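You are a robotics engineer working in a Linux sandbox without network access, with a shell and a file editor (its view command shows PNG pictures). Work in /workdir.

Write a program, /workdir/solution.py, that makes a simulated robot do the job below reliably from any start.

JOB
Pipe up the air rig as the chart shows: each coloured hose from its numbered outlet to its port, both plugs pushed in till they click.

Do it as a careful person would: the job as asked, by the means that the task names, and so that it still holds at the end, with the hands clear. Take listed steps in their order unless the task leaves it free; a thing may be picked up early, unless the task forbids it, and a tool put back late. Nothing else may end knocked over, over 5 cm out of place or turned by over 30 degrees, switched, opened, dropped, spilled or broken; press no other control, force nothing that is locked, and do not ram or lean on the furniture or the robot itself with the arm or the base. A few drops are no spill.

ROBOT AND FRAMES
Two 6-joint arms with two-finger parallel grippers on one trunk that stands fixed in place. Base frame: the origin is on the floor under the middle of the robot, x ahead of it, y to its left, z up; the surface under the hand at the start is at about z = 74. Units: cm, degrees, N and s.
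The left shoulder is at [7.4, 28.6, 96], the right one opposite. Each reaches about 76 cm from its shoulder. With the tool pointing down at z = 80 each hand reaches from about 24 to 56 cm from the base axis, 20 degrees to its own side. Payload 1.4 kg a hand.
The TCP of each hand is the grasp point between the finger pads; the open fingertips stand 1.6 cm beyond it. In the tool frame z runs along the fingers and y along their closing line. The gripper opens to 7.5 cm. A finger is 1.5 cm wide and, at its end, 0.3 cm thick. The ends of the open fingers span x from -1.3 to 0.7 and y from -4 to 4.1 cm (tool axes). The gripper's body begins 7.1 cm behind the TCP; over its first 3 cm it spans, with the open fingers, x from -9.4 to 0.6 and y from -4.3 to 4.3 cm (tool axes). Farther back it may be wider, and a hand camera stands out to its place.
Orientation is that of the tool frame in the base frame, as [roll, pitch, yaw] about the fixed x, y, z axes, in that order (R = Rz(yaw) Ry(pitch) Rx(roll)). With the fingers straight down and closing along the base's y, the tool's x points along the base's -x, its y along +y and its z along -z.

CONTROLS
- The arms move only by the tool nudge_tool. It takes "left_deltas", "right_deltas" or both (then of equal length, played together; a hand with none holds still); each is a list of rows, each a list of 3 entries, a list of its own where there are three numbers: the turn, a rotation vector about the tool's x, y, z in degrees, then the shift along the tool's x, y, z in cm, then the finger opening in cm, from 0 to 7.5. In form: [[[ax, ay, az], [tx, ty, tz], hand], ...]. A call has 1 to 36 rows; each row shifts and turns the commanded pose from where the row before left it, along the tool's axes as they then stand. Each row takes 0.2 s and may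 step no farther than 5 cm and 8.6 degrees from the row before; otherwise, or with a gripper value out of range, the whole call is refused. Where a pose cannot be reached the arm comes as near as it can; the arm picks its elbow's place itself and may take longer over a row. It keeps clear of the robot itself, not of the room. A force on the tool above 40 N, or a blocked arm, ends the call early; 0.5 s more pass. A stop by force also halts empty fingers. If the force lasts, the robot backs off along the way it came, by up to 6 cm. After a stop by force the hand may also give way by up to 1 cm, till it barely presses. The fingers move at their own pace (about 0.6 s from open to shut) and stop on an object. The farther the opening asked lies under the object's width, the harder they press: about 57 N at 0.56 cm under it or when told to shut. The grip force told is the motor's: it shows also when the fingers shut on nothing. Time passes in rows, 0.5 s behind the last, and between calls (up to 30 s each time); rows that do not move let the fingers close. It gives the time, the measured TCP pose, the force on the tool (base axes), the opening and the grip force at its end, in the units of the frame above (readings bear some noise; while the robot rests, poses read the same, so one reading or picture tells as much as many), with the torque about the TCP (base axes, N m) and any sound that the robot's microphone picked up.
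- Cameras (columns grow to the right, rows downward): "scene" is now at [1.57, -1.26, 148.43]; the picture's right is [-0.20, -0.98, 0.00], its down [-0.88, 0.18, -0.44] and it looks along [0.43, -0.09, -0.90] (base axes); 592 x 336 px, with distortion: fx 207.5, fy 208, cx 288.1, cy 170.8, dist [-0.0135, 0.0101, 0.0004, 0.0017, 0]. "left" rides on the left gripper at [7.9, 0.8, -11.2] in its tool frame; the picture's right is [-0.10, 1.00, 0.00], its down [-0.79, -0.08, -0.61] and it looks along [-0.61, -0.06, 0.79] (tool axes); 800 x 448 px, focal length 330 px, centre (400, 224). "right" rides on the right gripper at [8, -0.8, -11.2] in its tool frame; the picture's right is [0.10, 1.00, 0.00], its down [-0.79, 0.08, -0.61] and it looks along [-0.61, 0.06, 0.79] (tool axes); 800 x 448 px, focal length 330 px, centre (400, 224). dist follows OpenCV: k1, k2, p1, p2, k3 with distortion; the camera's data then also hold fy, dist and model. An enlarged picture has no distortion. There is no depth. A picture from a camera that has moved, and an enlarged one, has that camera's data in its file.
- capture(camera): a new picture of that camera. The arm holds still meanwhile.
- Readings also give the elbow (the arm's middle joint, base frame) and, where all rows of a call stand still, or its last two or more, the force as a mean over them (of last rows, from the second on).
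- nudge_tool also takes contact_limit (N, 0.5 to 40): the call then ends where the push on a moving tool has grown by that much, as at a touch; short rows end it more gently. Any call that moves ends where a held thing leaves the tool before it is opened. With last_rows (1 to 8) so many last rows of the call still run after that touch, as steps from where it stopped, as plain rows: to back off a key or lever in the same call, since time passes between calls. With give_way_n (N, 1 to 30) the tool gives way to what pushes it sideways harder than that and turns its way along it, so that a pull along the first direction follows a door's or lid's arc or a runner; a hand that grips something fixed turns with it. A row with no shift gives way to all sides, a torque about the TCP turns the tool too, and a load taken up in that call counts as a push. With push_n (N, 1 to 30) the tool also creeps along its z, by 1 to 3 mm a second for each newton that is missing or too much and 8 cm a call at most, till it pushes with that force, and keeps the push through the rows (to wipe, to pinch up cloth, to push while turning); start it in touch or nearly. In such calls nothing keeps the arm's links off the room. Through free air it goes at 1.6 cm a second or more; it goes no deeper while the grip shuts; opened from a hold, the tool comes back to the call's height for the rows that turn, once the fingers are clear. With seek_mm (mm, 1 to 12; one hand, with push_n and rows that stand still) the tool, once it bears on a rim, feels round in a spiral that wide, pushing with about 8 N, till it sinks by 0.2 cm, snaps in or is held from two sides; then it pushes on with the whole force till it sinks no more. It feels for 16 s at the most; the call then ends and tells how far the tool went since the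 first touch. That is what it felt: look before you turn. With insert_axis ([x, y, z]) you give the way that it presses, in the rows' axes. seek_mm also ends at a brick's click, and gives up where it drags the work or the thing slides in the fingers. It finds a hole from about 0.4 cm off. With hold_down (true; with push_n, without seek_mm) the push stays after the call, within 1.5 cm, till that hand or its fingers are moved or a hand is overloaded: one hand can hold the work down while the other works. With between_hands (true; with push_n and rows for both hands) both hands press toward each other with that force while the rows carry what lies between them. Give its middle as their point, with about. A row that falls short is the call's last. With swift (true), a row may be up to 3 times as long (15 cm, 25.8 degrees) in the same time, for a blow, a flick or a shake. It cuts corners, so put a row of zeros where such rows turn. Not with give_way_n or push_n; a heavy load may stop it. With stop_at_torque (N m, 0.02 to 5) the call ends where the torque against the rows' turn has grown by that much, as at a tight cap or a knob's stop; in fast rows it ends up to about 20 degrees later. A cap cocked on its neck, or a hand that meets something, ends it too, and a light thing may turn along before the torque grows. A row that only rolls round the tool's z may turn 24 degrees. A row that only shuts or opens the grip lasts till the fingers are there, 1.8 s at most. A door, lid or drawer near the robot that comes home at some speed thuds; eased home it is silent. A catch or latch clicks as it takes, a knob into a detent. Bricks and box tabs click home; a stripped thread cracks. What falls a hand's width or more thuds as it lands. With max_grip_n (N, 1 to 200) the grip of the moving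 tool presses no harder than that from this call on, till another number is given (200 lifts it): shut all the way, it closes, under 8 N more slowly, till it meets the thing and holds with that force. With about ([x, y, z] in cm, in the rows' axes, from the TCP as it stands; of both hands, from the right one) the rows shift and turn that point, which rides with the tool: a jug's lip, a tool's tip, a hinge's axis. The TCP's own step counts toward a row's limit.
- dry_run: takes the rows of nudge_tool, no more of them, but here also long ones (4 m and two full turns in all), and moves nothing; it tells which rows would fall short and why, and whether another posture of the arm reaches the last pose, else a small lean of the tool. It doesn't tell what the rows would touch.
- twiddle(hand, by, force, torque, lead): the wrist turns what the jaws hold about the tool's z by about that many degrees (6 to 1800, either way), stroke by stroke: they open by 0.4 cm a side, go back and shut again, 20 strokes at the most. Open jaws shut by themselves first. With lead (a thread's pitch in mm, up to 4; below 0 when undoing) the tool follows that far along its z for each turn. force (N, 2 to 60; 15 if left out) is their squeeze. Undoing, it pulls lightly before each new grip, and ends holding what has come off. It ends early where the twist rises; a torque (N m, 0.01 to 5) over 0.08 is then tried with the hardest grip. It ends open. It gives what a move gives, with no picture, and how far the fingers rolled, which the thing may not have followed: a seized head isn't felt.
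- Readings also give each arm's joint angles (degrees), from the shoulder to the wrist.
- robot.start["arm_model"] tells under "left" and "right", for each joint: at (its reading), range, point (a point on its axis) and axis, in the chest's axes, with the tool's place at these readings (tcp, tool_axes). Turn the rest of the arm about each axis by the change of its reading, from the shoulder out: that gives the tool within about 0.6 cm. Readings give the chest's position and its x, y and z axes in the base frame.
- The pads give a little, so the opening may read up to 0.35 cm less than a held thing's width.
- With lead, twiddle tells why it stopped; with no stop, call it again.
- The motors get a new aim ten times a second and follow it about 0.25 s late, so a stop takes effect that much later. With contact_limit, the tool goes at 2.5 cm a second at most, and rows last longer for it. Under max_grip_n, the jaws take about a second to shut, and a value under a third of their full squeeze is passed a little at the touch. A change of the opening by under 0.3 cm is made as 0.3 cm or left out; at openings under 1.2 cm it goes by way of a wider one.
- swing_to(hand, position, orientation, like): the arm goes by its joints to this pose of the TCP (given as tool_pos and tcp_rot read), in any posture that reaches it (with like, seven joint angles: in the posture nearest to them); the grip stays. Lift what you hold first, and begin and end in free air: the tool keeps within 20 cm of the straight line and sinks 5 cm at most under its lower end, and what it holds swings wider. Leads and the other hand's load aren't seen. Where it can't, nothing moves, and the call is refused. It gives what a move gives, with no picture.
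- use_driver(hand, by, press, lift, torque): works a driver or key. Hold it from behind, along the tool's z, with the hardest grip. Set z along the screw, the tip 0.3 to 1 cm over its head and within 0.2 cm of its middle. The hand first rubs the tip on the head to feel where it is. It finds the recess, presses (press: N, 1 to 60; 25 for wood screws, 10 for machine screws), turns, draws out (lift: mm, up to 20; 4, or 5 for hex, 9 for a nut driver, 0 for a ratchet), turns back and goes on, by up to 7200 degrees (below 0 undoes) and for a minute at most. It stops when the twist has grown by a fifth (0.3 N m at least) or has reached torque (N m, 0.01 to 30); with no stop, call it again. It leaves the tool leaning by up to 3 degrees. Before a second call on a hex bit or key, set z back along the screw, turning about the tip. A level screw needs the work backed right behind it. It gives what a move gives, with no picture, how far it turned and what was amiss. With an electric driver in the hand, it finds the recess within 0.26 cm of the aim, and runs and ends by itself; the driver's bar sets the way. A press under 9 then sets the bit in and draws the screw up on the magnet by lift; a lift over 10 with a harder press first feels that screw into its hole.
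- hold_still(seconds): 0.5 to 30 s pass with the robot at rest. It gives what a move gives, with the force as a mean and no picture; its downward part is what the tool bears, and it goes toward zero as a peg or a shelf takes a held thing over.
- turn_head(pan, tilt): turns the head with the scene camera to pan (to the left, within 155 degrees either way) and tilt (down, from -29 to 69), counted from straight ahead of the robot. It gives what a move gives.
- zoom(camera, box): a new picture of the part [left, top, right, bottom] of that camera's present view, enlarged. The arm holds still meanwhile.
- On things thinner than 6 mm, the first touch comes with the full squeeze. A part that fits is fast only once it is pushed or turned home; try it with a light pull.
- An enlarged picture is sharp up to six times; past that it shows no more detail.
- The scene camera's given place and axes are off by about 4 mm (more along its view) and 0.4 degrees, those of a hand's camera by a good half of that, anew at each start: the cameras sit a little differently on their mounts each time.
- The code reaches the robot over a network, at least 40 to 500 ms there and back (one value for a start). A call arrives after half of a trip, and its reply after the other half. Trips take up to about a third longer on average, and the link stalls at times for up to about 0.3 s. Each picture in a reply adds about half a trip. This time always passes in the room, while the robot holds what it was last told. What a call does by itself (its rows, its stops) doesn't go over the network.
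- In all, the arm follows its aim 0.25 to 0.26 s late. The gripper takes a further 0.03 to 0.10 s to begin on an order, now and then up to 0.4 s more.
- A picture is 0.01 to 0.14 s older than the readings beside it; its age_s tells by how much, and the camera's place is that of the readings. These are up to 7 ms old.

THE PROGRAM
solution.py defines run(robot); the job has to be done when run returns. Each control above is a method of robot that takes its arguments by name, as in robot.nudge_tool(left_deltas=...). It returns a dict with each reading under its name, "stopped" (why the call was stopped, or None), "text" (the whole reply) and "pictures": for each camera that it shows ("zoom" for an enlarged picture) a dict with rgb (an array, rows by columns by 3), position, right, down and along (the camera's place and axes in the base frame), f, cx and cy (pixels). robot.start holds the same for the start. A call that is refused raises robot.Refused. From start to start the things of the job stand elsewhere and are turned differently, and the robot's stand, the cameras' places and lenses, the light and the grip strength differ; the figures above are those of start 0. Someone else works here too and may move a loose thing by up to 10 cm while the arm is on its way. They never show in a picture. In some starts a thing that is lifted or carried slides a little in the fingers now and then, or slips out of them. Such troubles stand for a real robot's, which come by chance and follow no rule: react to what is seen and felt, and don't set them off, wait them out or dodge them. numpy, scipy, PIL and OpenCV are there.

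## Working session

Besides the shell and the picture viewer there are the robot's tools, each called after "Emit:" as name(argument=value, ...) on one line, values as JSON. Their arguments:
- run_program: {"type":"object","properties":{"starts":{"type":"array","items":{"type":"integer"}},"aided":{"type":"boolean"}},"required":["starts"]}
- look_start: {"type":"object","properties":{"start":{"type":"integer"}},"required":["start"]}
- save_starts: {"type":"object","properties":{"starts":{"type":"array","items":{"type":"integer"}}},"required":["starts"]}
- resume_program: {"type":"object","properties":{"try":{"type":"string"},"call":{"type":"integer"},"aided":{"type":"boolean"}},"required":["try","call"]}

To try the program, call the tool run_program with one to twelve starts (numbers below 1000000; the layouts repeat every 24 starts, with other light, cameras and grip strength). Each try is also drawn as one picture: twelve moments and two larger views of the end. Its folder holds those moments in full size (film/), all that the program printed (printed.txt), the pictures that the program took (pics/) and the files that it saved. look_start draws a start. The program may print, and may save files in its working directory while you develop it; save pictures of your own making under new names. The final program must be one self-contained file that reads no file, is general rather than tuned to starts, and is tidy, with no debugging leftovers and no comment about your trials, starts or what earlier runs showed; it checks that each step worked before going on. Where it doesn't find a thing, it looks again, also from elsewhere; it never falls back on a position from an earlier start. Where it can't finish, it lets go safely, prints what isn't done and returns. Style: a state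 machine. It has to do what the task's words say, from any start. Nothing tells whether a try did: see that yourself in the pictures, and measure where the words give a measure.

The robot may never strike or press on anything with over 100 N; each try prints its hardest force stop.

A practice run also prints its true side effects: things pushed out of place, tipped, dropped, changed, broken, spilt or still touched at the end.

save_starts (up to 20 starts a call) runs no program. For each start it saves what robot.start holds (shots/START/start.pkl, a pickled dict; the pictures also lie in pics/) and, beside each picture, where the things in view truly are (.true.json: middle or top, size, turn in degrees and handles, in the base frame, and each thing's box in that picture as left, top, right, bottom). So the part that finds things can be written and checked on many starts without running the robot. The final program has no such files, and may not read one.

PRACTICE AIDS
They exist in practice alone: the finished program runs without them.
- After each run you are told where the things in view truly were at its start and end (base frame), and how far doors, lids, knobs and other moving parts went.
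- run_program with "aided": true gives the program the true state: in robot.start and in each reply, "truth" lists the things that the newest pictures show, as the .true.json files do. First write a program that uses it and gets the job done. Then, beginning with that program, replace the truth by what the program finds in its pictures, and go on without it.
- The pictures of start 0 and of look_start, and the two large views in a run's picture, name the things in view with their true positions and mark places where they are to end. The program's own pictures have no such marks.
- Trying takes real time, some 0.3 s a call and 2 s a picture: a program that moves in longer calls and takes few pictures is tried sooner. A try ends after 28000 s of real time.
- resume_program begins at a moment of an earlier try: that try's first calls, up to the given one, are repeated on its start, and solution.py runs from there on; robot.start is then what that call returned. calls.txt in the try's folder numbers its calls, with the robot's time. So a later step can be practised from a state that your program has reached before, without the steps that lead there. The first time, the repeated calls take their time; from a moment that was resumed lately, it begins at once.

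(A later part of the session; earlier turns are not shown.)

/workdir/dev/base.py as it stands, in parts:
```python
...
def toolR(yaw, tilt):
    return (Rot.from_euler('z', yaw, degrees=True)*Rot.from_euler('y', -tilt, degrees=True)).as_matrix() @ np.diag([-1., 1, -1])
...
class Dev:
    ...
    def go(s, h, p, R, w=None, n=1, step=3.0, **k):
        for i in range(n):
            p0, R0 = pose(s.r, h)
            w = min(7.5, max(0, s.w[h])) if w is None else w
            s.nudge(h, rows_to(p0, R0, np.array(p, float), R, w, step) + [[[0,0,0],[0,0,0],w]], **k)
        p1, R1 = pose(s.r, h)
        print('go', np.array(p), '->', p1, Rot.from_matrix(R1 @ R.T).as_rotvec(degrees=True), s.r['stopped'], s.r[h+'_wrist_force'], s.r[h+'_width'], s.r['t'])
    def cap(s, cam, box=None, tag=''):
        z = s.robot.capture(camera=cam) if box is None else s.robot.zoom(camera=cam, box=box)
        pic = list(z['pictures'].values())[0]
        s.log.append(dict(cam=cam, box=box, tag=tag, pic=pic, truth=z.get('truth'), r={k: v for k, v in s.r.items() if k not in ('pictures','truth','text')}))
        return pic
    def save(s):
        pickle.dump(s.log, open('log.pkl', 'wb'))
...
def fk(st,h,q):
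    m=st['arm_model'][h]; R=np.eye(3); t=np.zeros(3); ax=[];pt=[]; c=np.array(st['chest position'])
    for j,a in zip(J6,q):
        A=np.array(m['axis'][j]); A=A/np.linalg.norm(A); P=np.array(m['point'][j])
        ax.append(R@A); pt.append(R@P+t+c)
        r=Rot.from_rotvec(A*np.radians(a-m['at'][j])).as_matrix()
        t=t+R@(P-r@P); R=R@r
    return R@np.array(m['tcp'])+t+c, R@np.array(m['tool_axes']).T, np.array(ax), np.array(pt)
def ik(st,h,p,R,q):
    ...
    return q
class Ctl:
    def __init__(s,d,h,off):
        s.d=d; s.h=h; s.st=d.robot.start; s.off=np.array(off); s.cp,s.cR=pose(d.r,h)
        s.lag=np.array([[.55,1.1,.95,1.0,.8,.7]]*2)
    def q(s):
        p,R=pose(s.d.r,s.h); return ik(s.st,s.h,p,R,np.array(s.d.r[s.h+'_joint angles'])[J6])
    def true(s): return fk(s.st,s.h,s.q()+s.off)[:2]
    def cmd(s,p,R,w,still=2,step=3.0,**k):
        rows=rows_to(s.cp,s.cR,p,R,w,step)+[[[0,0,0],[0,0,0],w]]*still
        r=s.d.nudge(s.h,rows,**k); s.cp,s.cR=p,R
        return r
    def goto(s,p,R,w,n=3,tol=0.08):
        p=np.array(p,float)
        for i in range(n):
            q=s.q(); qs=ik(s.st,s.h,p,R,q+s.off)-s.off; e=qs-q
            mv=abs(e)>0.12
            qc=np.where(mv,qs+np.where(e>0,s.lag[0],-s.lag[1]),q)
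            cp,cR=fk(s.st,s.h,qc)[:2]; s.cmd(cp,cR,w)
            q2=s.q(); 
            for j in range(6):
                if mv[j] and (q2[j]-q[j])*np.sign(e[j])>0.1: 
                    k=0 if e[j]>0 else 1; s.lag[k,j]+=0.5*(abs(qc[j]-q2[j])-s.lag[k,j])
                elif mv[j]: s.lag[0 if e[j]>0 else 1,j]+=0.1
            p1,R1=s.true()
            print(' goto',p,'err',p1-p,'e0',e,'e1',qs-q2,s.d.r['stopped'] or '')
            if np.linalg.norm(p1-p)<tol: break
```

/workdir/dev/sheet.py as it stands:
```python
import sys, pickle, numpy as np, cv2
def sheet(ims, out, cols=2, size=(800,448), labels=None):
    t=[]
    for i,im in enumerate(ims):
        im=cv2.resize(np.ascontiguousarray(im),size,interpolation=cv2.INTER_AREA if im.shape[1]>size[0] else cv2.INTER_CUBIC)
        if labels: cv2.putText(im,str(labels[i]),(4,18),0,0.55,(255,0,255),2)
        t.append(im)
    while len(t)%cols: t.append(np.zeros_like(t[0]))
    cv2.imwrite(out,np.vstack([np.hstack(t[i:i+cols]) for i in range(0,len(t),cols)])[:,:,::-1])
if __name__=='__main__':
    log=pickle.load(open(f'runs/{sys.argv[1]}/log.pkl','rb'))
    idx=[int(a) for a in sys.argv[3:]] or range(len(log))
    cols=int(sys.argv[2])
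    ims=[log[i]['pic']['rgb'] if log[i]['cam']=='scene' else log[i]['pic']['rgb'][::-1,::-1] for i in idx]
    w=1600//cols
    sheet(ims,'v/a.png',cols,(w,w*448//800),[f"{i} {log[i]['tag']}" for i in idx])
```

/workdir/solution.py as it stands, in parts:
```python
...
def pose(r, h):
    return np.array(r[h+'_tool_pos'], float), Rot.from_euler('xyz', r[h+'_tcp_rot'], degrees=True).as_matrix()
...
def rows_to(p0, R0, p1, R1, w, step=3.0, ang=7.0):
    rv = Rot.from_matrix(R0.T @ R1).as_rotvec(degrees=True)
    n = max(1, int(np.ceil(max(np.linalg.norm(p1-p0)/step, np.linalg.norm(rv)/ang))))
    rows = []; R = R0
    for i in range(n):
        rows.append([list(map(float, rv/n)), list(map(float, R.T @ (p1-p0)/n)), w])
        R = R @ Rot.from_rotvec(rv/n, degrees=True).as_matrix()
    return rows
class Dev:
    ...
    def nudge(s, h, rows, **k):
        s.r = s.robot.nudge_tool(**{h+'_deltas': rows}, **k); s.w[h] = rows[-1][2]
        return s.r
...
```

```bash
cd /workdir; grep -v "^left_\|^chest\|^right_\|^right j\|goto" $(ls -d runs/0* | tail -1)/printed.txt | cut -c1-200 | head -70
```

```text
go [ 30  40 100] -> [29.24 39.98 99.86] [0.29 0.6  1.1 ] None [-5.8, -3.0, -2.7] 7.49 3.4
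pre pos [-0.58  0.07  0.01] rot [-0.04  0.01  0.04] F [3.3, 0.5, 0.4] [0.02, 0.06, -0.01] [45.2, -18.1, 77.4] -90.0 90 None {}
x0 pos [-0.17 -0.18 -0.02] rot [-0.25  0.02  0.29] F [-7.1, -0.8, 1.7] [0.04, -0.1, -0.1] [45.5, -18.3, 77.4] -89.0 90 None {}
x0.3 pos [ 0.22  0.   -0.06] rot [-0.02  0.02 -0.16] F [-8.0, -3.1, 1.6] [-0.01, -0.11, 0.08] [45.9, -18.1, 77.4] -90.0 90 None {}
x0.6 pos [ 0.3  -0.02 -0.18] rot [-0.08  0.73  0.28] F [-9.1, -0.3, 1.6] [-0.02, -0.09, -0.08] [46.0, -18.1, 77.2] -90.0 89 None {}
F1 pos [ 0.34  0.05 -0.05] rot [-0.17  0.52  0.23] F [5.9, 1.8, -3.0] [0.0, 0.16, 0.09] [46.0, -18.1, 77.2] -90.0 89 None {}
    e [-0.16 -1.34  0.56 -2.69  0.94  0.49] [-0.12 -0.09  0.24 -0.69  0.06  0.09]
F2 pos [ 0.38 -0.05 -0.1 ] rot [-0.17  0.52  0.13] F [-0.3, 0.5, 2.0] [0.02, 0.18, 0.04] [46.0, -18.1, 77.2] -89.0 89 None {}
    e [-0.4  -0.44 -0.02 -3.8   0.73  0.26] [ 0.01 -0.11  0.12 -0.54  0.08  0.12]
F3 pos [ 0.43 -0.07 -0.06] rot [-0.25  0.42  0.08] F [-2.3, 0.3, 0.0] [-0.03, 0.1, -0.02] [46.0, -18.1, 77.2] -89.0 89 None {}
    e [-0.29 -0.63 -0.69 -5.02  0.92  0.31] [-0.01 -0.04  0.07 -0.5  -0.06  0.12]
F4 pos [ 0.45 -0.09 -0.04] rot [-0.16  0.42  0.13] F [-4.2, 0.0, -0.5] [-0.08, 0.08, -0.02] [46.0, -18.1, 77.2] -89.0 89 None {}
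    e [-0.36 -0.24 -1.34 -6.23  1.04  0.34] [ 0.05  0.07 -0.05 -0.44  0.07  0.17]
F6 pos [ 0.5  -0.1  -0.03] rot [-0.26  0.32 -0.02] F [-10.0, -2.4, 0.1] [0.04, 0.05, 0.08] [46.0, -18.1, 77.2] -90.0 89 None {}
    e [-0.46 -0.24 -2.03 -8.69  1.69  0.35] [ 0.01  0.06 -0.04 -0.39 -0.13  0.06]
F8 pos [ 0.55 -0.12 -0.03] rot [-0.25  0.12 -0.01] F [-11.2, -1.4, 0.9] [0.07, 0.13, 0.06] [46.0, -18.1, 77.2] -90.0 89 None {}
    e [ -0.73  -0.22  -3.07 -10.85   1.77   0.12] [ 0.    0.16 -0.31 -0.03 -0.18  0.09]
F10 pos [ 0.58 -0.15 -0.02] rot [-0.25  0.12 -0.01] F [-19.1, -5.2, 2.0] [0.05, -0.02, 0.02] [46.0, -18.1, 77.2] -90.0 89 None {}
    e [ -0.86  -0.07  -4.06 -12.58   2.24   0.22] [ 0.05  0.19 -0.34 -0.02 -0.16  0.13]
F12 pos [ 0.65 -0.16  0.02] rot [-0.34  0.02 -0.16] F [-19.5, -2.7, 3.1] [0.02, 0.01, 0.0] [46.0, -18.1, 77.2] -90.0 89 None {}
    e [ -1.01  -0.11  -4.61 -15.13   2.65   0.17] [ 0.    0.26 -0.34 -0.05 -0.36  0.01]
F14 pos [ 0.7  -0.2   0.03] rot [-0.33 -0.08 -0.06] F [-22.3, -3.3, 3.4] [-0.02, -0.01, -0.08] [46.0, -18.1, 77.2] -90.0 89 None {}
    e [ -1.22  -0.04  -5.35 -17.43   2.97   0.06] [ 0.06  0.35 -0.52  0.17 -0.3   0.16]
F16 pos [ 0.75 -0.2   0.06] rot [-0.34 -0.18 -0.16] F [-22.6, -3.8, 4.1] [0.06, 0.02, 0.01] [46.0, -18.1, 77.2] -90.0 89 None {}
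    e [ -1.33  -0.2   -5.98 -19.36   3.43   0.27] [ 0.03  0.43 -0.61  0.26 -0.39  0.07]
F18 pos [ 0.81 -0.24  0.08] rot [-0.42 -0.28 -0.21] F [-26.7, -4.2, 2.2] [0.02, 0.03, 0.01] [46.0, -18.1, 77.2] -90.0 89 None {}
    e [ -1.54  -0.38  -6.62 -21.59   3.86   0.09] [ 0.04  0.48 -0.69  0.35 -0.51  0.09]
F20 pos [ 0.87 -0.25  0.13] rot [-0.41 -0.38 -0.11] F [-31.2, -5.4, 4.2] [0.06, 0.06, 0.04] [46.0, -18.1, 77.2] -90.0 89 None {}
    e [ -1.7   -0.49  -7.28 -24.02   4.45   0.22] [ 0.05  0.61 -0.8   0.46 -0.47  0.2 ]
F22 pos [ 0.94 -0.27  0.13] rot [-0.5  -0.48 -0.15] F [-33.3, -5.6, 3.2] [0.08, 0.01, -0.02] [46.0, -18.1, 77.2] -90.0 89 None {}
    e [ -1.87  -0.7   -7.9  -26.43   4.86   0.44] [ 0.03  0.64 -0.87  0.56 -0.61  0.2 ]
F24 pos [ 0.48 -0.05 -0.03] rot [-0.26  0.62 -0.02] F [-0.1, 0.7, -0.9] [-0.03, 0.05, -0.03] [46.0, -18.1, 77.2] -90.0 89 stopped in row 3 (right hand): the arm was blocked; the commanded pose is now 
    e [ -2.39  -0.91  -8.55 -29.93   5.82  -0.04] [-0.28  0.67 -0.98 -0.4  -0.18 -0.24]
t: 55.4
head pan, tilt: [-11.6, 63.7]
stops so far: 1
stopped in row 3 (right hand): the arm was blocked; the commanded pose is now the measured one
relax pos [-18.67  -4.42  -1.13] rot [-8.6  37.44  5.14] F [4.3, -0.4, -2.1] [-0.04, -0.11, -0.03] [26.7, -23.0, 75.9] -83.0 53 None {'stops so far': 1}
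open pos [-18.86  -4.5   -1.06] rot [-8.79 37.82  5.33] F [2.8, 0.6, -2.0] [-0.07, -0.07, -0.05] [27.5, -22.6, 74.6] -71.0 90 None {'stops so far': 1}
away pos [-15.5   -3.44   3.9 ] rot [-7.96 34.89  5.17] F [-0.5, -0.2, -4.0] [0.04, -0.06, 0.08] [27.5, -22.6, 74.6] -71.0 90 None {'stops so far': 1}
```

```bash
cd /workdir
sed -i 's/        r=s.d.nudge(s.h,rows,\*\*k); s.cp,s.cR=p,R/        r=s.d.nudge(s.h,rows,**k); s.cp,s.cR=(p,R) if not r["stopped"] else pose(r,s.h)/; s/            print(. goto.,p/            if s.verbose: print(" goto",p/; s/^class Ctl:/class Ctl:\n    verbose=False/' dev/base.py
cat dev/base.py > solution.py; cat >> solution.py <<'EOF'
K=np.array([80,80,80,10,10,10.])
def run(robot):
    d = Dev(robot); h='right'
    d.go('left', [30, 40, 100], toolR(0, 0))
    c=Ctl(d,h,[-0.5,1.35,-1.04,2.91,-0.25,0.76])
    R=toolR(0,30)
    G=np.array([40.65,-20.8,74.65])-R@[-0.2,0,0.9]
    c.goto(G+[0,0,5],R,3.0); d.cap(h,tag='above')
    c.goto(G+[0,0,1],R,3.0)
    c.goto(G,R,3.0)
    r=c.cmd(c.cp,c.cR,0,still=4)
    c.goto(G+[0,0,4],R,0)
    S=np.array([48.5,-18.2,77.5]); T=S-[3.15,0,0]-R@[-0.2,0,0.9]; tipl=R.T@(S-T)
    c.goto(T-[1.5,0,0],R,0,n=3)
    def show(tag):
        p,R1=c.true(); t=[t for t in d.r['truth'] if t['name']=='red hose plug'][0]
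        extra={k:v for k,v in d.r.items() if not k.startswith(('left','right','chest','head','t','pic','stopped'))}
        print(tag,'tip',p+R1@tipl-S,'rot',Rot.from_matrix(R1@R.T).as_rotvec(degrees=True),'F',d.r['right_wrist_force'],t['centre'],t['yaw'],t['tilt'],d.r['stopped'],extra)
    for dy,dz in [(0,z) for z in (-.3,-.2,-.1,0,.1,.2,.3,.4,.5)]+[(y,0.1) for y in (-.4,-.3,-.2,-.1,.1,.2,.3,.4)]+[(0,0.1)]:
        c.goto(T+[-0.8,dy,dz-0.15],R,0,n=1)
        c.goto(T+[-0.5,dy,dz-0.17],R,0,n=7,tol=0.05); show(f'pre {dy} {dz}')
        q=c.q(); q[3]-=4.5; c.cmd(*fk(c.st,h,q)[:2],0,still=3); show('      peck')
    for F in (1,2,3,4,5,6,7,8,10,12,14,16,18,20):
        p,_=c.true(); q=c.q(); x=p[0]-T[0]
        qs=ik(c.st,h,T+[x+0.2,0,0.05],R,q+c.off)-c.off
        p1,_,ax,pt=fk(c.st,h,qs); tip=p1+R@[-0.2,0,0.9]
        tau=np.cross(ax,(tip-pt)/100)@[F,0,0]
        e=qs-q; qc=qs+np.degrees(tau/K)+np.clip(e/0.3,-1,1)*c.lag.mean(0)
        cp,cR=fk(c.st,h,qc)[:2]; c.cmd(cp,cR,0); show(f'F{F}')
        if 'click' in d.r['text'] or d.r['stopped']: print(d.r['text'][-300:]); break
    d.cap(h,[300,130,500,242],tag='pushed')
    q=c.q(); c.cmd(*fk(c.st,h,q)[:2],0); show('relax')
    c.cmd(c.cp,c.cR,2.5,still=4); show('open')
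    d.cap(h,[300,130,500,242],tag='open')
    c.goto(T+[-1,0,5],R,2.5,n=1); d.cap(h,tag='away'); show('away')
    d.save()
EOF
```

```text
(no output)
```

Emit:
run_program(starts=[0], aided=true)

```text
start 0: the program ran to its end; ended at 219 s after 175 calls; force stops 0; side effects: none; picture: runs/009_start0/film.png
truly, at the start (base frame, cm): blue air hose middle [27.2, -10.3, 74.3]; blue hose plug middle [37.5, -4.2, 74.6], turned -77.0 degrees; blue hose plug middle [39.2, -11.2, 74.6], turned -77.0 degrees; red air hose middle [30.0, -24.5, 74.3]; red hose plug middle [41.3, -20.8, 74.6], turned -90.0 degrees; red hose plug middle [41.4, -28.0, 74.6], turned -90.0 degrees; yellow air hose middle [29.3, 15.0, 74.3]; yellow hose plug middle [42.3, 19.2, 74.6], turned -87.0 degrees; yellow hose plug middle [42.6, 12.0, 74.6], turned -87.0 degrees; black air hose middle [33.9, 1.0, 74.3]; black hose plug middle [44.9, 2.7, 74.6], turned -89.0 degrees; black hose plug middle [45.0, -4.5, 74.6], turned -89.0 degrees; green air hose middle [42.5, -37.7, 74.3]; green hose plug middle [56.1, -39.2, 74.6], turned -112.0 degrees; green hose plug middle [53.5, -45.9, 74.6], turned -112.0 degrees
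truly, at the end (base frame, cm): blue air hose middle [27.2, -10.3, 74.3]; blue hose plug middle [37.5, -4.2, 74.6], turned -77.0 degrees; blue hose plug middle [39.2, -11.2, 74.6], turned -77.0 degrees; red air hose middle [33.0, -20.5, 74.3]; red hose plug middle [45.6, -18.3, 74.6], turned -98.0 degrees; red hose plug middle [42.2, -28.6, 74.6], turned -110.0 degrees; yellow air hose middle [29.3, 15.0, 74.3]; yellow hose plug middle [42.3, 19.2, 74.6], turned -87.0 degrees; yellow hose plug middle [42.6, 12.0, 74.6], turned -87.0 degrees; black air hose middle [33.9, 1.0, 74.3]; black hose plug middle [44.9, 2.7, 74.6], turned -89.0 degrees; black hose plug middle [45.0, -4.5, 74.6], turned -89.0 degrees; green air hose middle [42.5, -37.7, 74.3]; green hose plug middle [56.1, -39.2, 74.6], turned -112.0 degrees; green hose plug middle [53.5, -45.9, 74.6], turned -112.0 degrees; air chart middle [70.8, 1.1, 87.3], turned -96.0 degrees
 0.01] rot [ 0.03 -0.19 -0.01] F [0.5, -0.7, 0.0] [45.4, -18.0, 77.4] -90.0 91 None {}
      peck tip [0.21 0.47 0.34] rot [ 0.53 -1.69 -0.07] F [1.7, 0.2, 1.7] [46.0, -17.8, 77.6] -90.0 92 None {}
pre 0.4 0.1 tip [-0.46  0.5  -0.02] rot [ 0.1  -0.09  0.04] F [-0.3, 0.2, 3.6] [45.4, -17.8, 77.5] -90.0 90 None {}
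      peck tip [0.19 0.73 0.41] rot [ 0.6  -1.7  -0.02] F [2.3, 0.3, -0.6] [46.0, -17.6, 77.7] -90.0 92 None {}
pre 0 0.1 tip [-0.5  -0.   -0.08] rot [-0.03  0.02  0.04] F [2.0, 1.7, -0.6] [45.3, -18.1, 77.3] -90.0 90 None {}
      peck tip [0.24 0.28 0.31] rot [ 0.47 -1.88  0.08] F [0.4, 0.1, 1.6] [46.0, -17.9, 77.6] -90.0 92 None {}
F1 tip [ 0.22  0.06 -0.04] rot [-0.09 -0.08  0.19] F [-8.7, -0.5, 1.7] [46.0, -18.0, 77.4] -89.0 90 None {}
F2 tip [ 0.27  0.03 -0.03] rot [-0.09  0.02  0.09] F [-8.0, -0.8, 0.9] [46.0, -18.0, 77.4] -89.0 90 None {}
F3 tip [0.28 0.01 0.03] rot [-0.18  0.02  0.04] F [-8.7, -1.7, 0.7] [46.0, -18.0, 77.4] -89.0 90 None {}
F4 tip [ 0.31 -0.    0.04] rot [-0.17  0.02  0.14] F [-13.0, -1.9, 2.0] [46.0, -18.0, 77.4] -89.0 90 None {}
F5 tip [ 0.37 -0.02  0.01] rot [-0.17  0.12  0.04] F [-12.7, -2.0, 3.8] [46.0, -18.0, 77.4] -89.0 90 None {}
F6 tip [ 0.41 -0.05  0.06] rot [-0.25  0.02  0.09] F [-14.2, -1.6, 1.8] [46.0, -18.0, 77.4] -89.0 90 None {}
F7 tip [ 0.43 -0.04  0.04] rot [-0.17  0.02  0.04] F [-15.4, -1.5, 3.6] [46.0, -18.0, 77.4] -89.0 90 None {}
F8 tip [ 0.46 -0.06  0.07] rot [-0.26  0.02 -0.01] F [-16.2, -3.3, 2.2] [46.0, -18.0, 77.4] -89.0 90 None {}
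F10 tip [ 0.51 -0.09  0.11] rot [-0.25 -0.08 -0.01] F [-18.5, -2.2, 2.8] [46.0, -18.0, 77.4] -89.0 90 None {}
F12 tip [ 0.56 -0.11  0.14] rot [-0.25 -0.18 -0.01] F [-19.9, -2.6, 3.7] [46.0, -18.0, 77.4] -89.0 90 None {}
F14 tip [ 0.62 -0.09  0.18] rot [-0.25 -0.28 -0.01] F [-24.4, -3.8, 2.5] [46.0, -18.0, 77.4] -89.0 90 None {}
F16 tip [ 0.69 -0.18  0.24] rot [-0.34 -0.38 -0.15] F [-25.6, -2.3, 4.0] [46.0, -18.0, 77.4] -89.0 90 None {}
F18 tip [ 0.75 -0.19  0.27] rot [-0.33 -0.48 -0.05] F [-28.2, -4.0, 3.4] [46.0, -18.0, 77.4] -89.0 90 None {}
F20 tip [ 0.81 -0.21  0.31] rot [-0.33 -0.58 -0.15] F [-30.2, -4.3, 3.4] [46.0, -18.0, 77.4] -89.0 90 None {}
relax tip [0.24 0.04 0.01] rot [-0.08  0.63  0.28] F [0.1, 1.0, -0.4] [46.0, -18.0, 77.4] -89.0 90 None {}
open tip [0.26 0.02 0.  ] rot [-0.08  0.63  0.28] F [-1.9, 1.0, -0.1] [45.6, -18.3, 74.6] -98.0 90 None {}
away tip [-0.72  0.02  5.63] rot [ 0.04 -0.99  0.01] F [5.9, 0.5, -0.7] [45.6, -18.3, 74.6] -98.0 90 None {}
```

```bash
cd /workdir; grep -v "^left_\|^chest\|^right_\|^right j\|goto" $(ls -d runs/0* | tail -1)/printed.txt | cut -c1-200 | head -42
```

```text
go [ 30  40 100] -> [29.25 40.   99.91] [0.4 0.5 1.1] None [-5.7, -3.1, -2.7] 7.49 3.4
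pre 0 -0.3 tip [-0.53  0.02 -0.43] rot [-0.19 -0.09  0.14] F [-6.8, -2.0, 1.1] [45.3, -18.1, 77.0] -90.0 90 None {}
      peck tip [ 0.2   0.42 -0.  ] rot [ 0.39 -1.88  0.23] F [0.4, -0.1, 1.4] [46.0, -17.8, 77.3] -90.0 92 None {}
pre 0 -0.2 tip [-0.44 -0.1  -0.35] rot [-0.02 -0.18 -0.06] F [1.9, 1.9, -0.7] [45.4, -18.2, 77.1] -90.0 90 None {}
      peck tip [0.22 0.25 0.01] rot [ 0.47 -1.79 -0.02] F [-2.4, -1.4, 1.3] [46.0, -18.0, 77.3] -90.0 92 None {}
pre 0 -0.1 tip [-0.58  0.09 -0.3 ] rot [-0.03  0.12  0.14] F [3.5, 0.6, -0.7] [45.3, -18.2, 77.1] -90.0 90 None {}
      peck tip [0.17 0.38 0.12] rot [ 0.47 -1.78  0.18] F [3.2, -0.1, 0.1] [46.0, -18.0, 77.4] -90.0 92 None {}
pre 0 0 tip [-0.55 -0.   -0.17] rot [-0.11  0.12  0.09] F [-1.6, -0.3, 0.2] [45.3, -18.2, 77.3] -90.0 90 None {}
      peck tip [0.18 0.33 0.25] rot [ 0.55 -1.88  0.14] F [1.8, 1.0, 0.6] [46.0, -18.0, 77.5] -90.0 92 None {}
pre 0 0.1 tip [-0.49  0.01 -0.05] rot [-0.02 -0.08  0.14] F [3.1, 1.3, 1.5] [45.3, -18.2, 77.4] -90.0 90 None {}
      peck tip [0.18 0.3  0.36] rot [ 0.48 -1.88  0.18] F [2.5, 0.6, 1.1] [46.0, -18.0, 77.6] -90.0 92 None {}
pre 0 0.2 tip [-0.51 -0.04  0.03] rot [-0.11  0.02  0.09] F [-5.0, -1.2, -0.7] [45.3, -18.2, 77.4] -90.0 90 None {}
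      peck tip [0.22 0.2  0.44] rot [ 0.48 -1.88  0.08] F [0.9, 0.5, 1.0] [46.0, -18.0, 77.7] -90.0 92 None {}
pre 0 0.3 tip [-0.49  0.01  0.08] rot [-0.03 -0.08  0.04] F [2.6, 0.8, 0.6] [45.3, -18.2, 77.5] -90.0 90 None {}
      peck tip [0.18 0.32 0.47] rot [ 0.47 -1.78  0.08] F [-0.4, 0.3, 2.0] [46.0, -18.0, 77.7] -90.0 92 None {}
pre 0 0.4 tip [-0.51  0.04  0.32] rot [-0.03 -0.08  0.04] F [0.2, 0.1, 1.4] [45.3, -18.2, 77.8] -90.0 90 None {}
      peck tip [0.24 0.31 0.73] rot [ 0.47 -1.78  0.08] F [1.6, 1.2, 1.1] [46.0, -17.9, 78.0] -90.0 92 None {}
pre 0 0.5 tip [-0.64  0.06  0.19] rot [-0.12  0.21  0.09] F [1.0, 0.9, 0.9] [45.2, -18.2, 77.6] -90.0 90 None {}
      peck tip [0.17 0.41 0.62] rot [ 0.55 -1.89  0.14] F [-1.1, -1.0, 1.1] [46.0, -17.9, 77.9] -90.0 92 None {}
pre -0.4 0.1 tip [-0.48 -0.42 -0.04] rot [-0.07 -0.07  0.09] F [-0.8, 1.0, 0.4] [45.3, -18.5, 77.4] -89.0 90 None {}
      peck tip [ 0.29 -0.13  0.37] rot [ 0.51 -1.97  0.09] F [0.1, -0.1, 0.7] [46.0, -18.2, 77.7] -90.0 92 None {}
pre -0.3 0.1 tip [-0.56 -0.18 -0.13] rot [-0.01  0.12  0.14] F [-4.1, -1.8, -0.7] [45.3, -18.5, 77.3] -90.0 90 None {}
      peck tip [0.26 0.1  0.32] rot [ 0.58 -1.98  0.14] F [0.0, -1.0, 1.0] [46.1, -18.2, 77.6] -90.0 92 None {}
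pre -0.2 0.1 tip [-0.4  -0.1  -0.02] rot [ 0.07 -0.28  0.1 ] F [4.2, 0.4, 0.2] [45.5, -18.4, 77.4] -90.0 91 None {}
      peck tip [0.31 0.06 0.32] rot [ 0.66 -2.18  0.09] F [2.3, 1.7, -0.2] [46.1, -18.2, 77.6] -90.0 92 None {}
pre -0.1 0.1 tip [-0.5  -0.12 -0.03] rot [-0.02  0.02  0.04] F [1.2, 0.4, 0.3] [45.3, -18.4, 77.4] -90.0 90 None {}
      peck tip [0.24 0.12 0.39] rot [ 0.56 -1.88  0.04] F [2.6, 1.0, 0.4] [46.1, -18.2, 77.7] -90.0 92 None {}
pre 0.1 0.1 tip [-0.43  0.05 -0.01] rot [ 0.13 -0.09 -0.16] F [-0.1, -0.8, 2.8] [45.4, -18.1, 77.5] -90.0 90 None {}
      peck tip [0.19 0.39 0.38] rot [ 0.62 -1.69 -0.02] F [1.5, 0.5, 0.9] [46.0, -17.9, 77.7] -90.0 92 None {}
pre 0.2 0.1 tip [-0.52  0.17 -0.09] rot [-0.05  0.11 -0.06] F [1.1, -0.3, -0.2] [45.3, -18.2, 77.3] -90.0 90 None {}
      peck tip [0.19 0.36 0.29] rot [ 0.45 -1.79 -0.12] F [3.1, 1.2, 0.3] [46.0, -17.9, 77.6] -90.0 92 None {}
pre 0.3 0.1 tip [-0.43  0.34  0.01] rot [ 0.03 -0.19 -0.01] F [0.5, -0.7, 0.0] [45.4, -18.0, 77.4] -90.0 91 None {}
      peck tip [0.21 0.47 0.34] rot [ 0.53 -1.69 -0.07] F [1.7, 0.2, 1.7] [46.0, -17.8, 77.6] -90.0 92 None {}
pre 0.4 0.1 tip [-0.46  0.5  -0.02] rot [ 0.1  -0.09  0.04] F [-0.3, 0.2, 3.6] [45.4, -17.8, 77.5] -90.0 90 None {}
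      peck tip [0.19 0.73 0.41] rot [ 0.6  -1.7  -0.02] F [2.3, 0.3, -0.6] [46.0, -17.6, 77.7] -90.0 92 None {}
pre 0 0.1 tip [-0.5  -0.   -0.08] rot [-0.03  0.02  0.04] F [2.0, 1.7, -0.6] [45.3, -18.1, 77.3] -90.0 90 None {}
      peck tip [0.24 0.28 0.31] rot [ 0.47 -1.88  0.08] F [0.4, 0.1, 1.6] [46.0, -17.9, 77.6] -90.0 92 None {}
F1 tip [ 0.22  0.06 -0.04] rot [-0.09 -0.08  0.19] F [-8.7, -0.5, 1.7] [46.0, -18.0, 77.4] -89.0 90 None {}
F2 tip [ 0.27  0.03 -0.03] rot [-0.09  0.02  0.09] F [-8.0, -0.8, 0.9] [46.0, -18.0, 77.4] -89.0 90 None {}
F3 tip [0.28 0.01 0.03] rot [-0.18  0.02  0.04] F [-8.7, -1.7, 0.7] [46.0, -18.0, 77.4] -89.0 90 None {}
F4 tip [ 0.31 -0.    0.04] rot [-0.17  0.02  0.14] F [-13.0, -1.9, 2.0] [46.0, -18.0, 77.4] -89.0 90 None {}
F5 tip [ 0.37 -0.02  0.01] rot [-0.17  0.12  0.04] F [-12.7, -2.0, 3.8] [46.0, -18.0, 77.4] -89.0 90 None {}
```

```bash
cd /workdir; python3 - <<'EOF'
s=open('solution.py').read()
a=s.index("    for dy,dz in [(0,z)"); b=s.index("    for F in (1,2,3")
s=s[:a]+'''    def seq(qs,w=0):
        rows=[]
        for q in qs:
            p,R1=fk(c.st,h,q)[:2]; rows+=rows_to(c.cp,c.cR,p,R1,w,step=4.9,ang=8.5); c.cp,c.cR=p,R1
        r=d.nudge(h,rows)
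        if r['stopped']: c.cp,c.cR=pose(r,h)
    def press(dy,dz,F,x=0.2,sgn=None):
        q=c.q(); qs=ik(c.st,h,T+[x,dy,dz],R,q+c.off)-c.off
        p1,_,ax,pt=fk(c.st,h,qs); tip=p1+R@[-0.2,0,0.9]
        tau=np.cross(ax,(tip-pt)/100)@[F,0,0]
        return qs,np.degrees(tau/K)
    c.goto(T+[-0.3,0,-0.3],R,0,n=6,tol=0.05); show('pre')
    qs,ff=press(0,-0.3,1.5); e=qs-c.q(); seq([qs+ff+np.clip(e/0.3,-1,1)*c.lag.mean(0)]*3); show('touch')
    d.cap(h,[333,150,467,225],tag='touch')
    for dz in np.arange(-0.3,0.45,0.08):
        qs,ff=press(0,dz,1.5); q0,_=press(0,dz-0.1,1.5); fr=np.sign(qs-q0)*c.lag.mean(0)*[0,1,1,0,0,0]
        z=np.array([0,0,0,0,2.0,0])
        seq([qs+ff+fr+z]*2+[qs+ff+fr-z]*2); show(f'sweep {dz:.2f}')
        p,R1=c.true()
        if (p+R1@tipl-S)[0]>0.5: break
    d.cap(h,[333,150,467,225],tag='swept')
'''+s[b:]
open('solution.py','w').write(s)
EOF
```

```text
(no output)
```

Emit:
run_program(starts=[0], aided=true)

```text
start 0: the program ran to its end; ended at 72 s after 57 calls; force stops 0; side effects: none; picture: runs/010_start0/film.png
truly, at the start (base frame, cm): blue air hose middle [27.2, -10.3, 74.3]; blue hose plug middle [37.5, -4.2, 74.6], turned -77.0 degrees; blue hose plug middle [39.2, -11.2, 74.6], turned -77.0 degrees; red air hose middle [30.0, -24.5, 74.3]; red hose plug middle [41.3, -20.8, 74.6], turned -90.0 degrees; red hose plug middle [41.4, -28.0, 74.6], turned -90.0 degrees; yellow air hose middle [29.3, 15.0, 74.3]; yellow hose plug middle [42.3, 19.2, 74.6], turned -87.0 degrees; yellow hose plug middle [42.6, 12.0, 74.6], turned -87.0 degrees; black air hose middle [33.9, 1.0, 74.3]; black hose plug middle [44.9, 2.7, 74.6], turned -89.0 degrees; black hose plug middle [45.0, -4.5, 74.6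], turned -89.0 degrees; green air hose middle [42.5, -37.7, 74.3]; green hose plug middle [56.1, -39.2, 74.6], turned -112.0 degrees; green hose plug middle [53.5, -45.9, 74.6], turned -112.0 degrees
truly, at the end (base frame, cm): blue air hose middle [27.2, -10.3, 74.3]; blue hose plug middle [37.5, -4.2, 74.6], turned -77.0 degrees; blue hose plug middle [39.2, -11.2, 74.6], turned -77.0 degrees; red air hose middle [32.9, -20.6, 74.3]; red hose plug middle [45.5, -18.3, 74.6], turned -98.0 degrees; red hose plug middle [42.1, -28.5, 74.6], turned -107.0 degrees; yellow air hose middle [29.3, 15.0, 74.3]; yellow hose plug middle [42.3, 19.2, 74.6], turned -87.0 degrees; yellow hose plug middle [42.6, 12.0, 74.6], turned -87.0 degrees; black air hose middle [33.9, 1.0, 74.3]; black hose plug middle [44.9, 2.7, 74.6], turned -89.0 degrees; black hose plug middle [45.0, -4.5, 74.6], turned -89.0 degrees; green air hose middle [42.5, -37.7, 74.3]; green hose plug middle [56.1, -39.2, 74.6], turned -112.0 degrees; green hose plug middle [53.5, -45.9, 74.6], turned -112.0 degrees; air chart middle [70.8, 1.1, 87.3], turned -96.0 degrees
9 None {}
sweep 0.02 tip [ 0.08  0.24 -0.12] rot [0.77 0.33 0.38] F [-3.3, -0.4, -3.5] [46.0, -17.9, 77.2] -89.0 89 None {}
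sweep 0.10 tip [ 0.09  0.22 -0.13] rot [0.77 0.43 0.28] F [-3.3, -0.8, -4.1] [46.0, -17.9, 77.2] -89.0 89 None {}
sweep 0.18 tip [ 0.09  0.21 -0.09] rot [0.59 0.43 0.28] F [-0.4, 0.4, -4.5] [46.0, -17.9, 77.2] -89.0 89 None {}
sweep 0.26 tip [ 0.09  0.22 -0.04] rot [0.68 0.43 0.33] F [-3.5, -1.3, -2.7] [46.0, -17.9, 77.2] -89.0 89 None {}
sweep 0.34 tip [0.07 0.27 0.05] rot [0.68 0.43 0.33] F [-1.1, 0.4, -4.7] [46.0, -17.9, 77.3] -89.0 89 None {}
sweep 0.42 tip [0.08 0.26 0.2 ] rot [0.76 0.43 0.28] F [0.2, -0.4, -4.8] [46.0, -17.9, 77.5] -89.0 89 None {}
F1 tip [ 0.03  0.16 -0.06] rot [0.44 0.54 0.58] F [-1.7, 0.9, 4.4] [46.0, -17.9, 77.4] -89.0 89 None {}
F2 tip [ 0.08  0.11 -0.02] rot [0.35 0.33 0.33] F [0.2, 0.3, 0.5] [46.0, -18.0, 77.3] -89.0 89 None {}
F3 tip [ 0.12  0.05 -0.06] rot [0.26 0.33 0.28] F [-5.5, -0.6, 1.3] [46.0, -18.0, 77.3] -89.0 89 None {}
F4 tip [ 0.14  0.07 -0.02] rot [0.26 0.33 0.18] F [-6.8, -2.2, -1.3] [46.0, -18.0, 77.3] -89.0 89 None {}
F5 tip [ 0.17  0.02 -0.03] rot [0.17 0.23 0.14] F [-10.9, -2.3, 0.0] [46.0, -18.0, 77.3] -89.0 89 None {}
F6 tip [0.17 0.03 0.  ] rot [0.18 0.23 0.24] F [-13.8, -4.3, 0.6] [46.0, -18.0, 77.3] -89.0 89 None {}
F7 tip [0.21 0.01 0.02] rot [0.17 0.13 0.14] F [-13.4, -2.9, 0.9] [46.0, -18.0, 77.3] -89.0 89 None {}
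F8 tip [ 0.24 -0.03 -0.  ] rot [0.09 0.13 0.09] F [-16.0, -2.7, 2.9] [46.0, -18.0, 77.3] -89.0 89 None {}
F10 tip [ 0.29 -0.04  0.05] rot [0.09 0.03 0.09] F [-16.4, -3.6, 2.3] [46.0, -18.0, 77.3] -89.0 89 None {}
F12 tip [ 0.34 -0.06  0.07] rot [ 0.09 -0.07  0.09] F [-19.9, -2.7, 1.7] [46.0, -18.0, 77.3] -89.0 89 None {}
F14 tip [ 0.42 -0.11  0.1 ] rot [ 0.01 -0.17  0.04] F [-22.3, -2.8, 3.6] [46.0, -18.0, 77.3] -89.0 89 None {}
F16 tip [ 0.47 -0.14  0.13] rot [ 0.01 -0.27  0.04] F [-26.5, -3.7, 3.5] [46.0, -18.0, 77.3] -89.0 89 None {}
F18 tip [ 0.53 -0.12  0.16] rot [ 0.   -0.38 -0.05] F [-28.0, -4.5, 3.2] [46.0, -18.0, 77.3] -89.0 89 None {}
F20 tip [ 0.61 -0.17  0.2 ] rot [-0.07 -0.47 -0.  ] F [-29.9, -3.9, 3.5] [46.0, -18.0, 77.3] -89.0 89 None {}
relax tip [ 0.03  0.04 -0.12] rot [0.1  0.73 0.48] F [1.8, 3.5, 0.7] [46.0, -18.0, 77.3] -89.0 89 None {}
open tip [ 0.28  0.01 -0.03] rot [0.28 0.23 0.39] F [-0.1, 0.7, 0.5] [45.5, -18.3, 74.6] -98.0 90 None {}
away tip [-0.54  0.19  5.65] rot [ 0.36 -1.29 -0.18] F [1.7, -0.9, -2.7] [45.5, -18.3, 74.6] -98.0 90 None {}
```

```bash
cd /workdir; head -9 runs/010_start0/printed.txt | cut -c1-160; sed -n 30,40p runs/007_start0/calls.txt; python3 dev/sheet.py 010_start0 2 1 2 3 4
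```

```text
go [ 30  40 100] -> [29.28 39.96 99.92] [0.4 0.5 1.1] None [-5.7, -3.0, -2.6] 7.49 3.4
pre tip [-0.48  0.07 -0.34] rot [-0.11  0.42  0.18] F [-4.3, -1.5, -1.9] [45.5, -18.1, 77.1] -90.0 89 None {}
touch tip [ 0.03 -0.15 -0.4 ] rot [-0.01  0.02 -0.16] F [-7.3, -0.6, 2.4] [46.0, -18.2, 77.0] -90.0 90 None {}
sweep -0.30 tip [ 0.06  0.29 -0.24] rot [1.02 0.03 0.44] F [-1.3, 0.3, -3.4] [46.0, -17.9, 77.0] -89.0 90 None {}
sweep -0.22 tip [ 0.07  0.22 -0.24] rot [0.85 0.03 0.34] F [-4.8, -1.1, -2.0] [46.0, -17.9, 77.0] -89.0 90 None {}
sweep -0.14 tip [ 0.08  0.23 -0.17] rot [0.76 0.23 0.29] F [-3.4, -1.7, -4.3] [46.0, -17.9, 77.1] -89.0 89 None {}
sweep -0.06 tip [ 0.08  0.21 -0.15] rot [0.68 0.23 0.34] F [-2.0, -0.2, -3.5] [46.0, -18.0, 77.1] -90.0 89 None {}
sweep 0.02 tip [ 0.08  0.24 -0.12] rot [0.77 0.33 0.38] F [-3.3, -0.4, -3.5] [46.0, -17.9, 77.2] -89.0 89 None {}
sweep 0.10 tip [ 0.09  0.22 -0.13] rot [0.77 0.43 0.28] F [-3.3, -0.8, -4.1] [46.0, -17.9, 77.2] -89.0 89 None {}
30 31.6 s nudge_tool
31 32.8 s nudge_tool
32 34.0 s nudge_tool
33 34.2 s zoom
34 34.3 s zoom
35 53.4 s nudge_tool
36 53.5 s zoom
37 54.8 s nudge_tool
38 56.4 s nudge_tool
39 56.5 s zoom
40 57.7 s nudge_tool
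```

View /workdir/v/a.png

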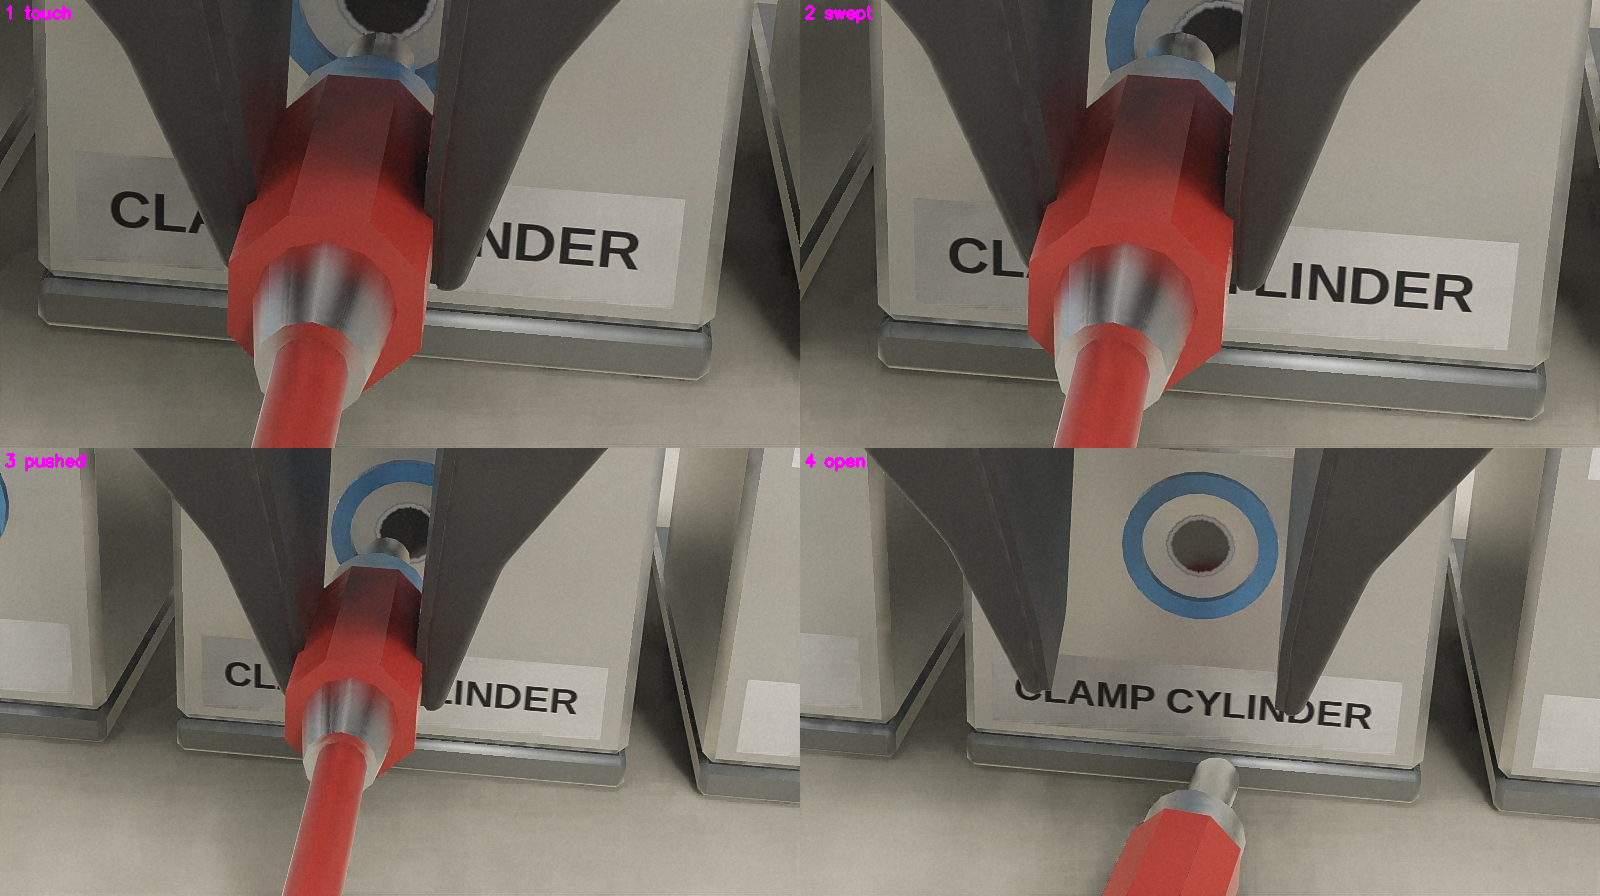

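```bash
cd /workdir; python3 - <<'EOF'
s=open('solution.py').read()
a=s.index("    c.goto(T+[-0.3,0,-0.3]"); b=s.index("    d.cap(h,[300,130,500,242],tag='pushed')")
s=s[:a]+'''    done=False
    for dy,dz in [(0,0.25),(-0.1,0.25),(0,0.35),(0.1,0.3),(0,0.15)]:
        c.goto(T+[-0.8,dy,dz],R,0,n=1)
        c.goto(T+[-0.2,dy,dz],R,0,n=7,tol=0.06); show(f'pre {dy} {dz}')
        for F in (1,2,4,7,10,13,16,19):
            p,_=c.true(); x=max(p[0]-T[0],0)
            qs,ff=press(dy,dz,F,x+0.1); e=qs-c.q(); seq([qs+ff+np.clip(e/0.3,-1,1)*c.lag.mean(0)]*3); show(f'   F{F}')
            if F==2: d.cap(h,[333,180,467,255],tag=f'{dy} {dz}')
            if 'click' in d.r['text'] or d.r['stopped']: print(d.r['text'][-300:]); done=True; break
        d.cap(h,[333,180,467,255],tag=f'{dy} {dz} pushed')
        if done: break
        q=c.q(); c.cmd(*fk(c.st,h,q)[:2],0)
'''+s[b:]
open('solution.py','w').write(s)
EOF
```

```text
(no output)
```

Emit:
run_program(starts=[0], aided=true)

```text
start 0: the program ran to its end; ended at 109 s after 93 calls; force stops 0; side effects: none; picture: runs/011_start0/film.png
truly, at the start (base frame, cm): blue air hose middle [27.2, -10.3, 74.3]; blue hose plug middle [37.5, -4.2, 74.6], turned -77.0 degrees; blue hose plug middle [39.2, -11.2, 74.6], turned -77.0 degrees; red air hose middle [30.0, -24.5, 74.3]; red hose plug middle [41.3, -20.8, 74.6], turned -90.0 degrees; red hose plug middle [41.4, -28.0, 74.6], turned -90.0 degrees; yellow air hose middle [29.3, 15.0, 74.3]; yellow hose plug middle [42.3, 19.2, 74.6], turned -87.0 degrees; yellow hose plug middle [42.6, 12.0, 74.6], turned -87.0 degrees; black air hose middle [33.9, 1.0, 74.3]; black hose plug middle [44.9, 2.7, 74.6], turned -89.0 degrees; black hose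 plug middle [45.0, -4.5, 74.6], turned -89.0 degrees; green air hose middle [42.5, -37.7, 74.3]; green hose plug middle [56.1, -39.2, 74.6], turned -112.0 degrees; green hose plug middle [53.5, -45.9, 74.6], turned -112.0 degrees
truly, at the end (base frame, cm): blue air hose middle [27.2, -10.3, 74.3]; blue hose plug middle [37.5, -4.2, 74.6], turned -77.0 degrees; blue hose plug middle [39.2, -11.2, 74.6], turned -77.0 degrees; red air hose middle [33.9, -20.4, 75.1]; red hose plug middle [46.9, -18.2, 77.5], turned -90.0 degrees; red hose plug middle [42.4, -28.7, 74.6], turned -112.0 degrees; yellow air hose middle [29.3, 15.0, 74.3]; yellow hose plug middle [42.3, 19.2, 74.6], turned -87.0 degrees; yellow hose plug middle [42.6, 12.0, 74.6], turned -87.0 degrees; black air hose middle [33.9, 1.0, 74.3]; black hose plug middle [44.9, 2.7, 74.6], turned -89.0 degrees; black hose plug middle [45.0, -4.5, 74.6], turned -89.0 degrees; green air hose middle [42.5, -37.7, 74.3]; green hose plug middle [56.1, -39.2, 74.6], turned -112.0 degrees; green hose plug middle [53.5, -45.9, 74.6], turned -112.0 degrees; air chart middle [70.8, 1.1, 87.3], turned -96.0 degrees
 -18.2, 77.7] -90.0 89 None {}
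   F4 tip [ 0.43 -0.17  0.36] rot [-0.17 -0.28 -0.16] F [-7.9, -1.5, 0.1] [46.2, -18.2, 77.7] -90.0 89 None {}
   F7 tip [ 0.68 -0.24  0.37] rot [-0.26 -0.48 -0.3 ] F [-13.2, -2.4, 0.7] [46.4, -18.2, 77.6] -90.0 89 None {}
   F10 tip [ 1.18 -0.31  0.44] rot [-0.25 -1.08 -0.49] F [-15.2, -3.2, -0.3] [46.8, -18.2, 77.6] -90.0 90 None {}
   F13 tip [ 1.39 -0.35  0.47] rot [-0.58 -0.88 -0.4 ] F [-18.3, -2.5, 3.3] [46.9, -18.2, 77.6] -90.0 89 None {}
   F16 tip [ 1.56 -0.37  0.48] rot [-0.75 -0.78 -0.5 ] F [-26.4, -3.9, 2.1] [47.0, -18.2, 77.6] -90.0 89 None {}
   F19 tip [ 1.77 -0.4   0.55] rot [-0.92 -0.68 -0.61] F [-29.3, -4.8, 1.4] [47.1, -18.2, 77.7] -90.0 89 None {}
pre 0.1 0.3 tip [-0.45  0.2   0.23] rot [0.05 0.32 0.18] F [3.0, 1.5, 0.0] [45.4, -18.1, 77.6] -90.0 89 None {}
   F1 tip [ 0.05 -0.02  0.43] rot [ 0.06 -0.18 -0.21] F [-7.1, -0.7, 1.3] [45.9, -18.1, 77.8] -90.0 89 None {}
   F2 tip [0.19 0.1  0.36] rot [ 0.06 -0.18 -0.11] F [-6.8, -1.5, 1.8] [46.0, -18.0, 77.7] -90.0 89 None {}
   F4 tip [ 0.26 -0.01  0.36] rot [-0.02 -0.28 -0.15] F [-11.1, -1.9, 2.1] [46.0, -18.0, 77.7] -90.0 89 None {}
   F7 tip [ 0.34 -0.05  0.44] rot [-0.1  -0.18 -0.21] F [-15.5, -3.3, 3.2] [46.0, -18.0, 77.7] -90.0 89 None {}
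   F10 tip [ 0.46 -0.11  0.47] rot [-0.18 -0.38 -0.25] F [-17.9, -2.5, 4.3] [46.0, -18.0, 77.7] -90.0 89 None {}
   F13 tip [ 0.55 -0.19  0.54] rot [-0.26 -0.58 -0.2 ] F [-20.8, -1.9, 3.2] [46.0, -18.0, 77.7] -90.0 89 None {}
   F16 tip [ 0.61 -0.18  0.57] rot [-0.26 -0.68 -0.2 ] F [-26.0, -3.8, 3.9] [46.0, -18.0, 77.7] -90.0 89 None {}
   F19 tip [ 1.22 -0.17  0.38] rot [-0.37 -1.29 -0.74] F [-0.5, 0.6, 0.6] [46.9, -18.2, 77.6] -90.0 90 stopped in row 3 (right hand): the arm was blocked; the commanded pose is now the measured one {'stops so far': 1}
 a turn about the tool's z of: [100.0, -140.0]
chest position: [0.01, 0.0, 95.99]
chest axes: [[1.0, 0.0001, 0.0001], [-0.0001, 1.0, 0.0], [-0.0001, 0.0, 1.0]]
head pan, tilt: [-11.6, 63.7]
stops so far: 1
stopped in row 3 (right hand): the arm was blocked; the commanded pose is now the measured one
relax tip [ 1.09 -0.17  0.31] rot [-0.36 -0.99 -0.65] F [0.0, 0.9, 0.3] [46.9, -18.2, 77.6] -90.0 90 None {'stops so far': 1}
open tip [ 1.09 -0.18  0.3 ] rot [-0.36 -0.99 -0.65] F [-0.4, -0.3, -0.9] [46.9, -18.2, 77.5] -90.0 92 None {'stops so far': 1}
away tip [-0.28 -0.2   5.78] rot [ 0.22 -1.68 -0.17] F [5.2, 1.4, -1.2] [46.9, -18.2, 77.5] -90.0 92 None {'stops so far': 1}
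```

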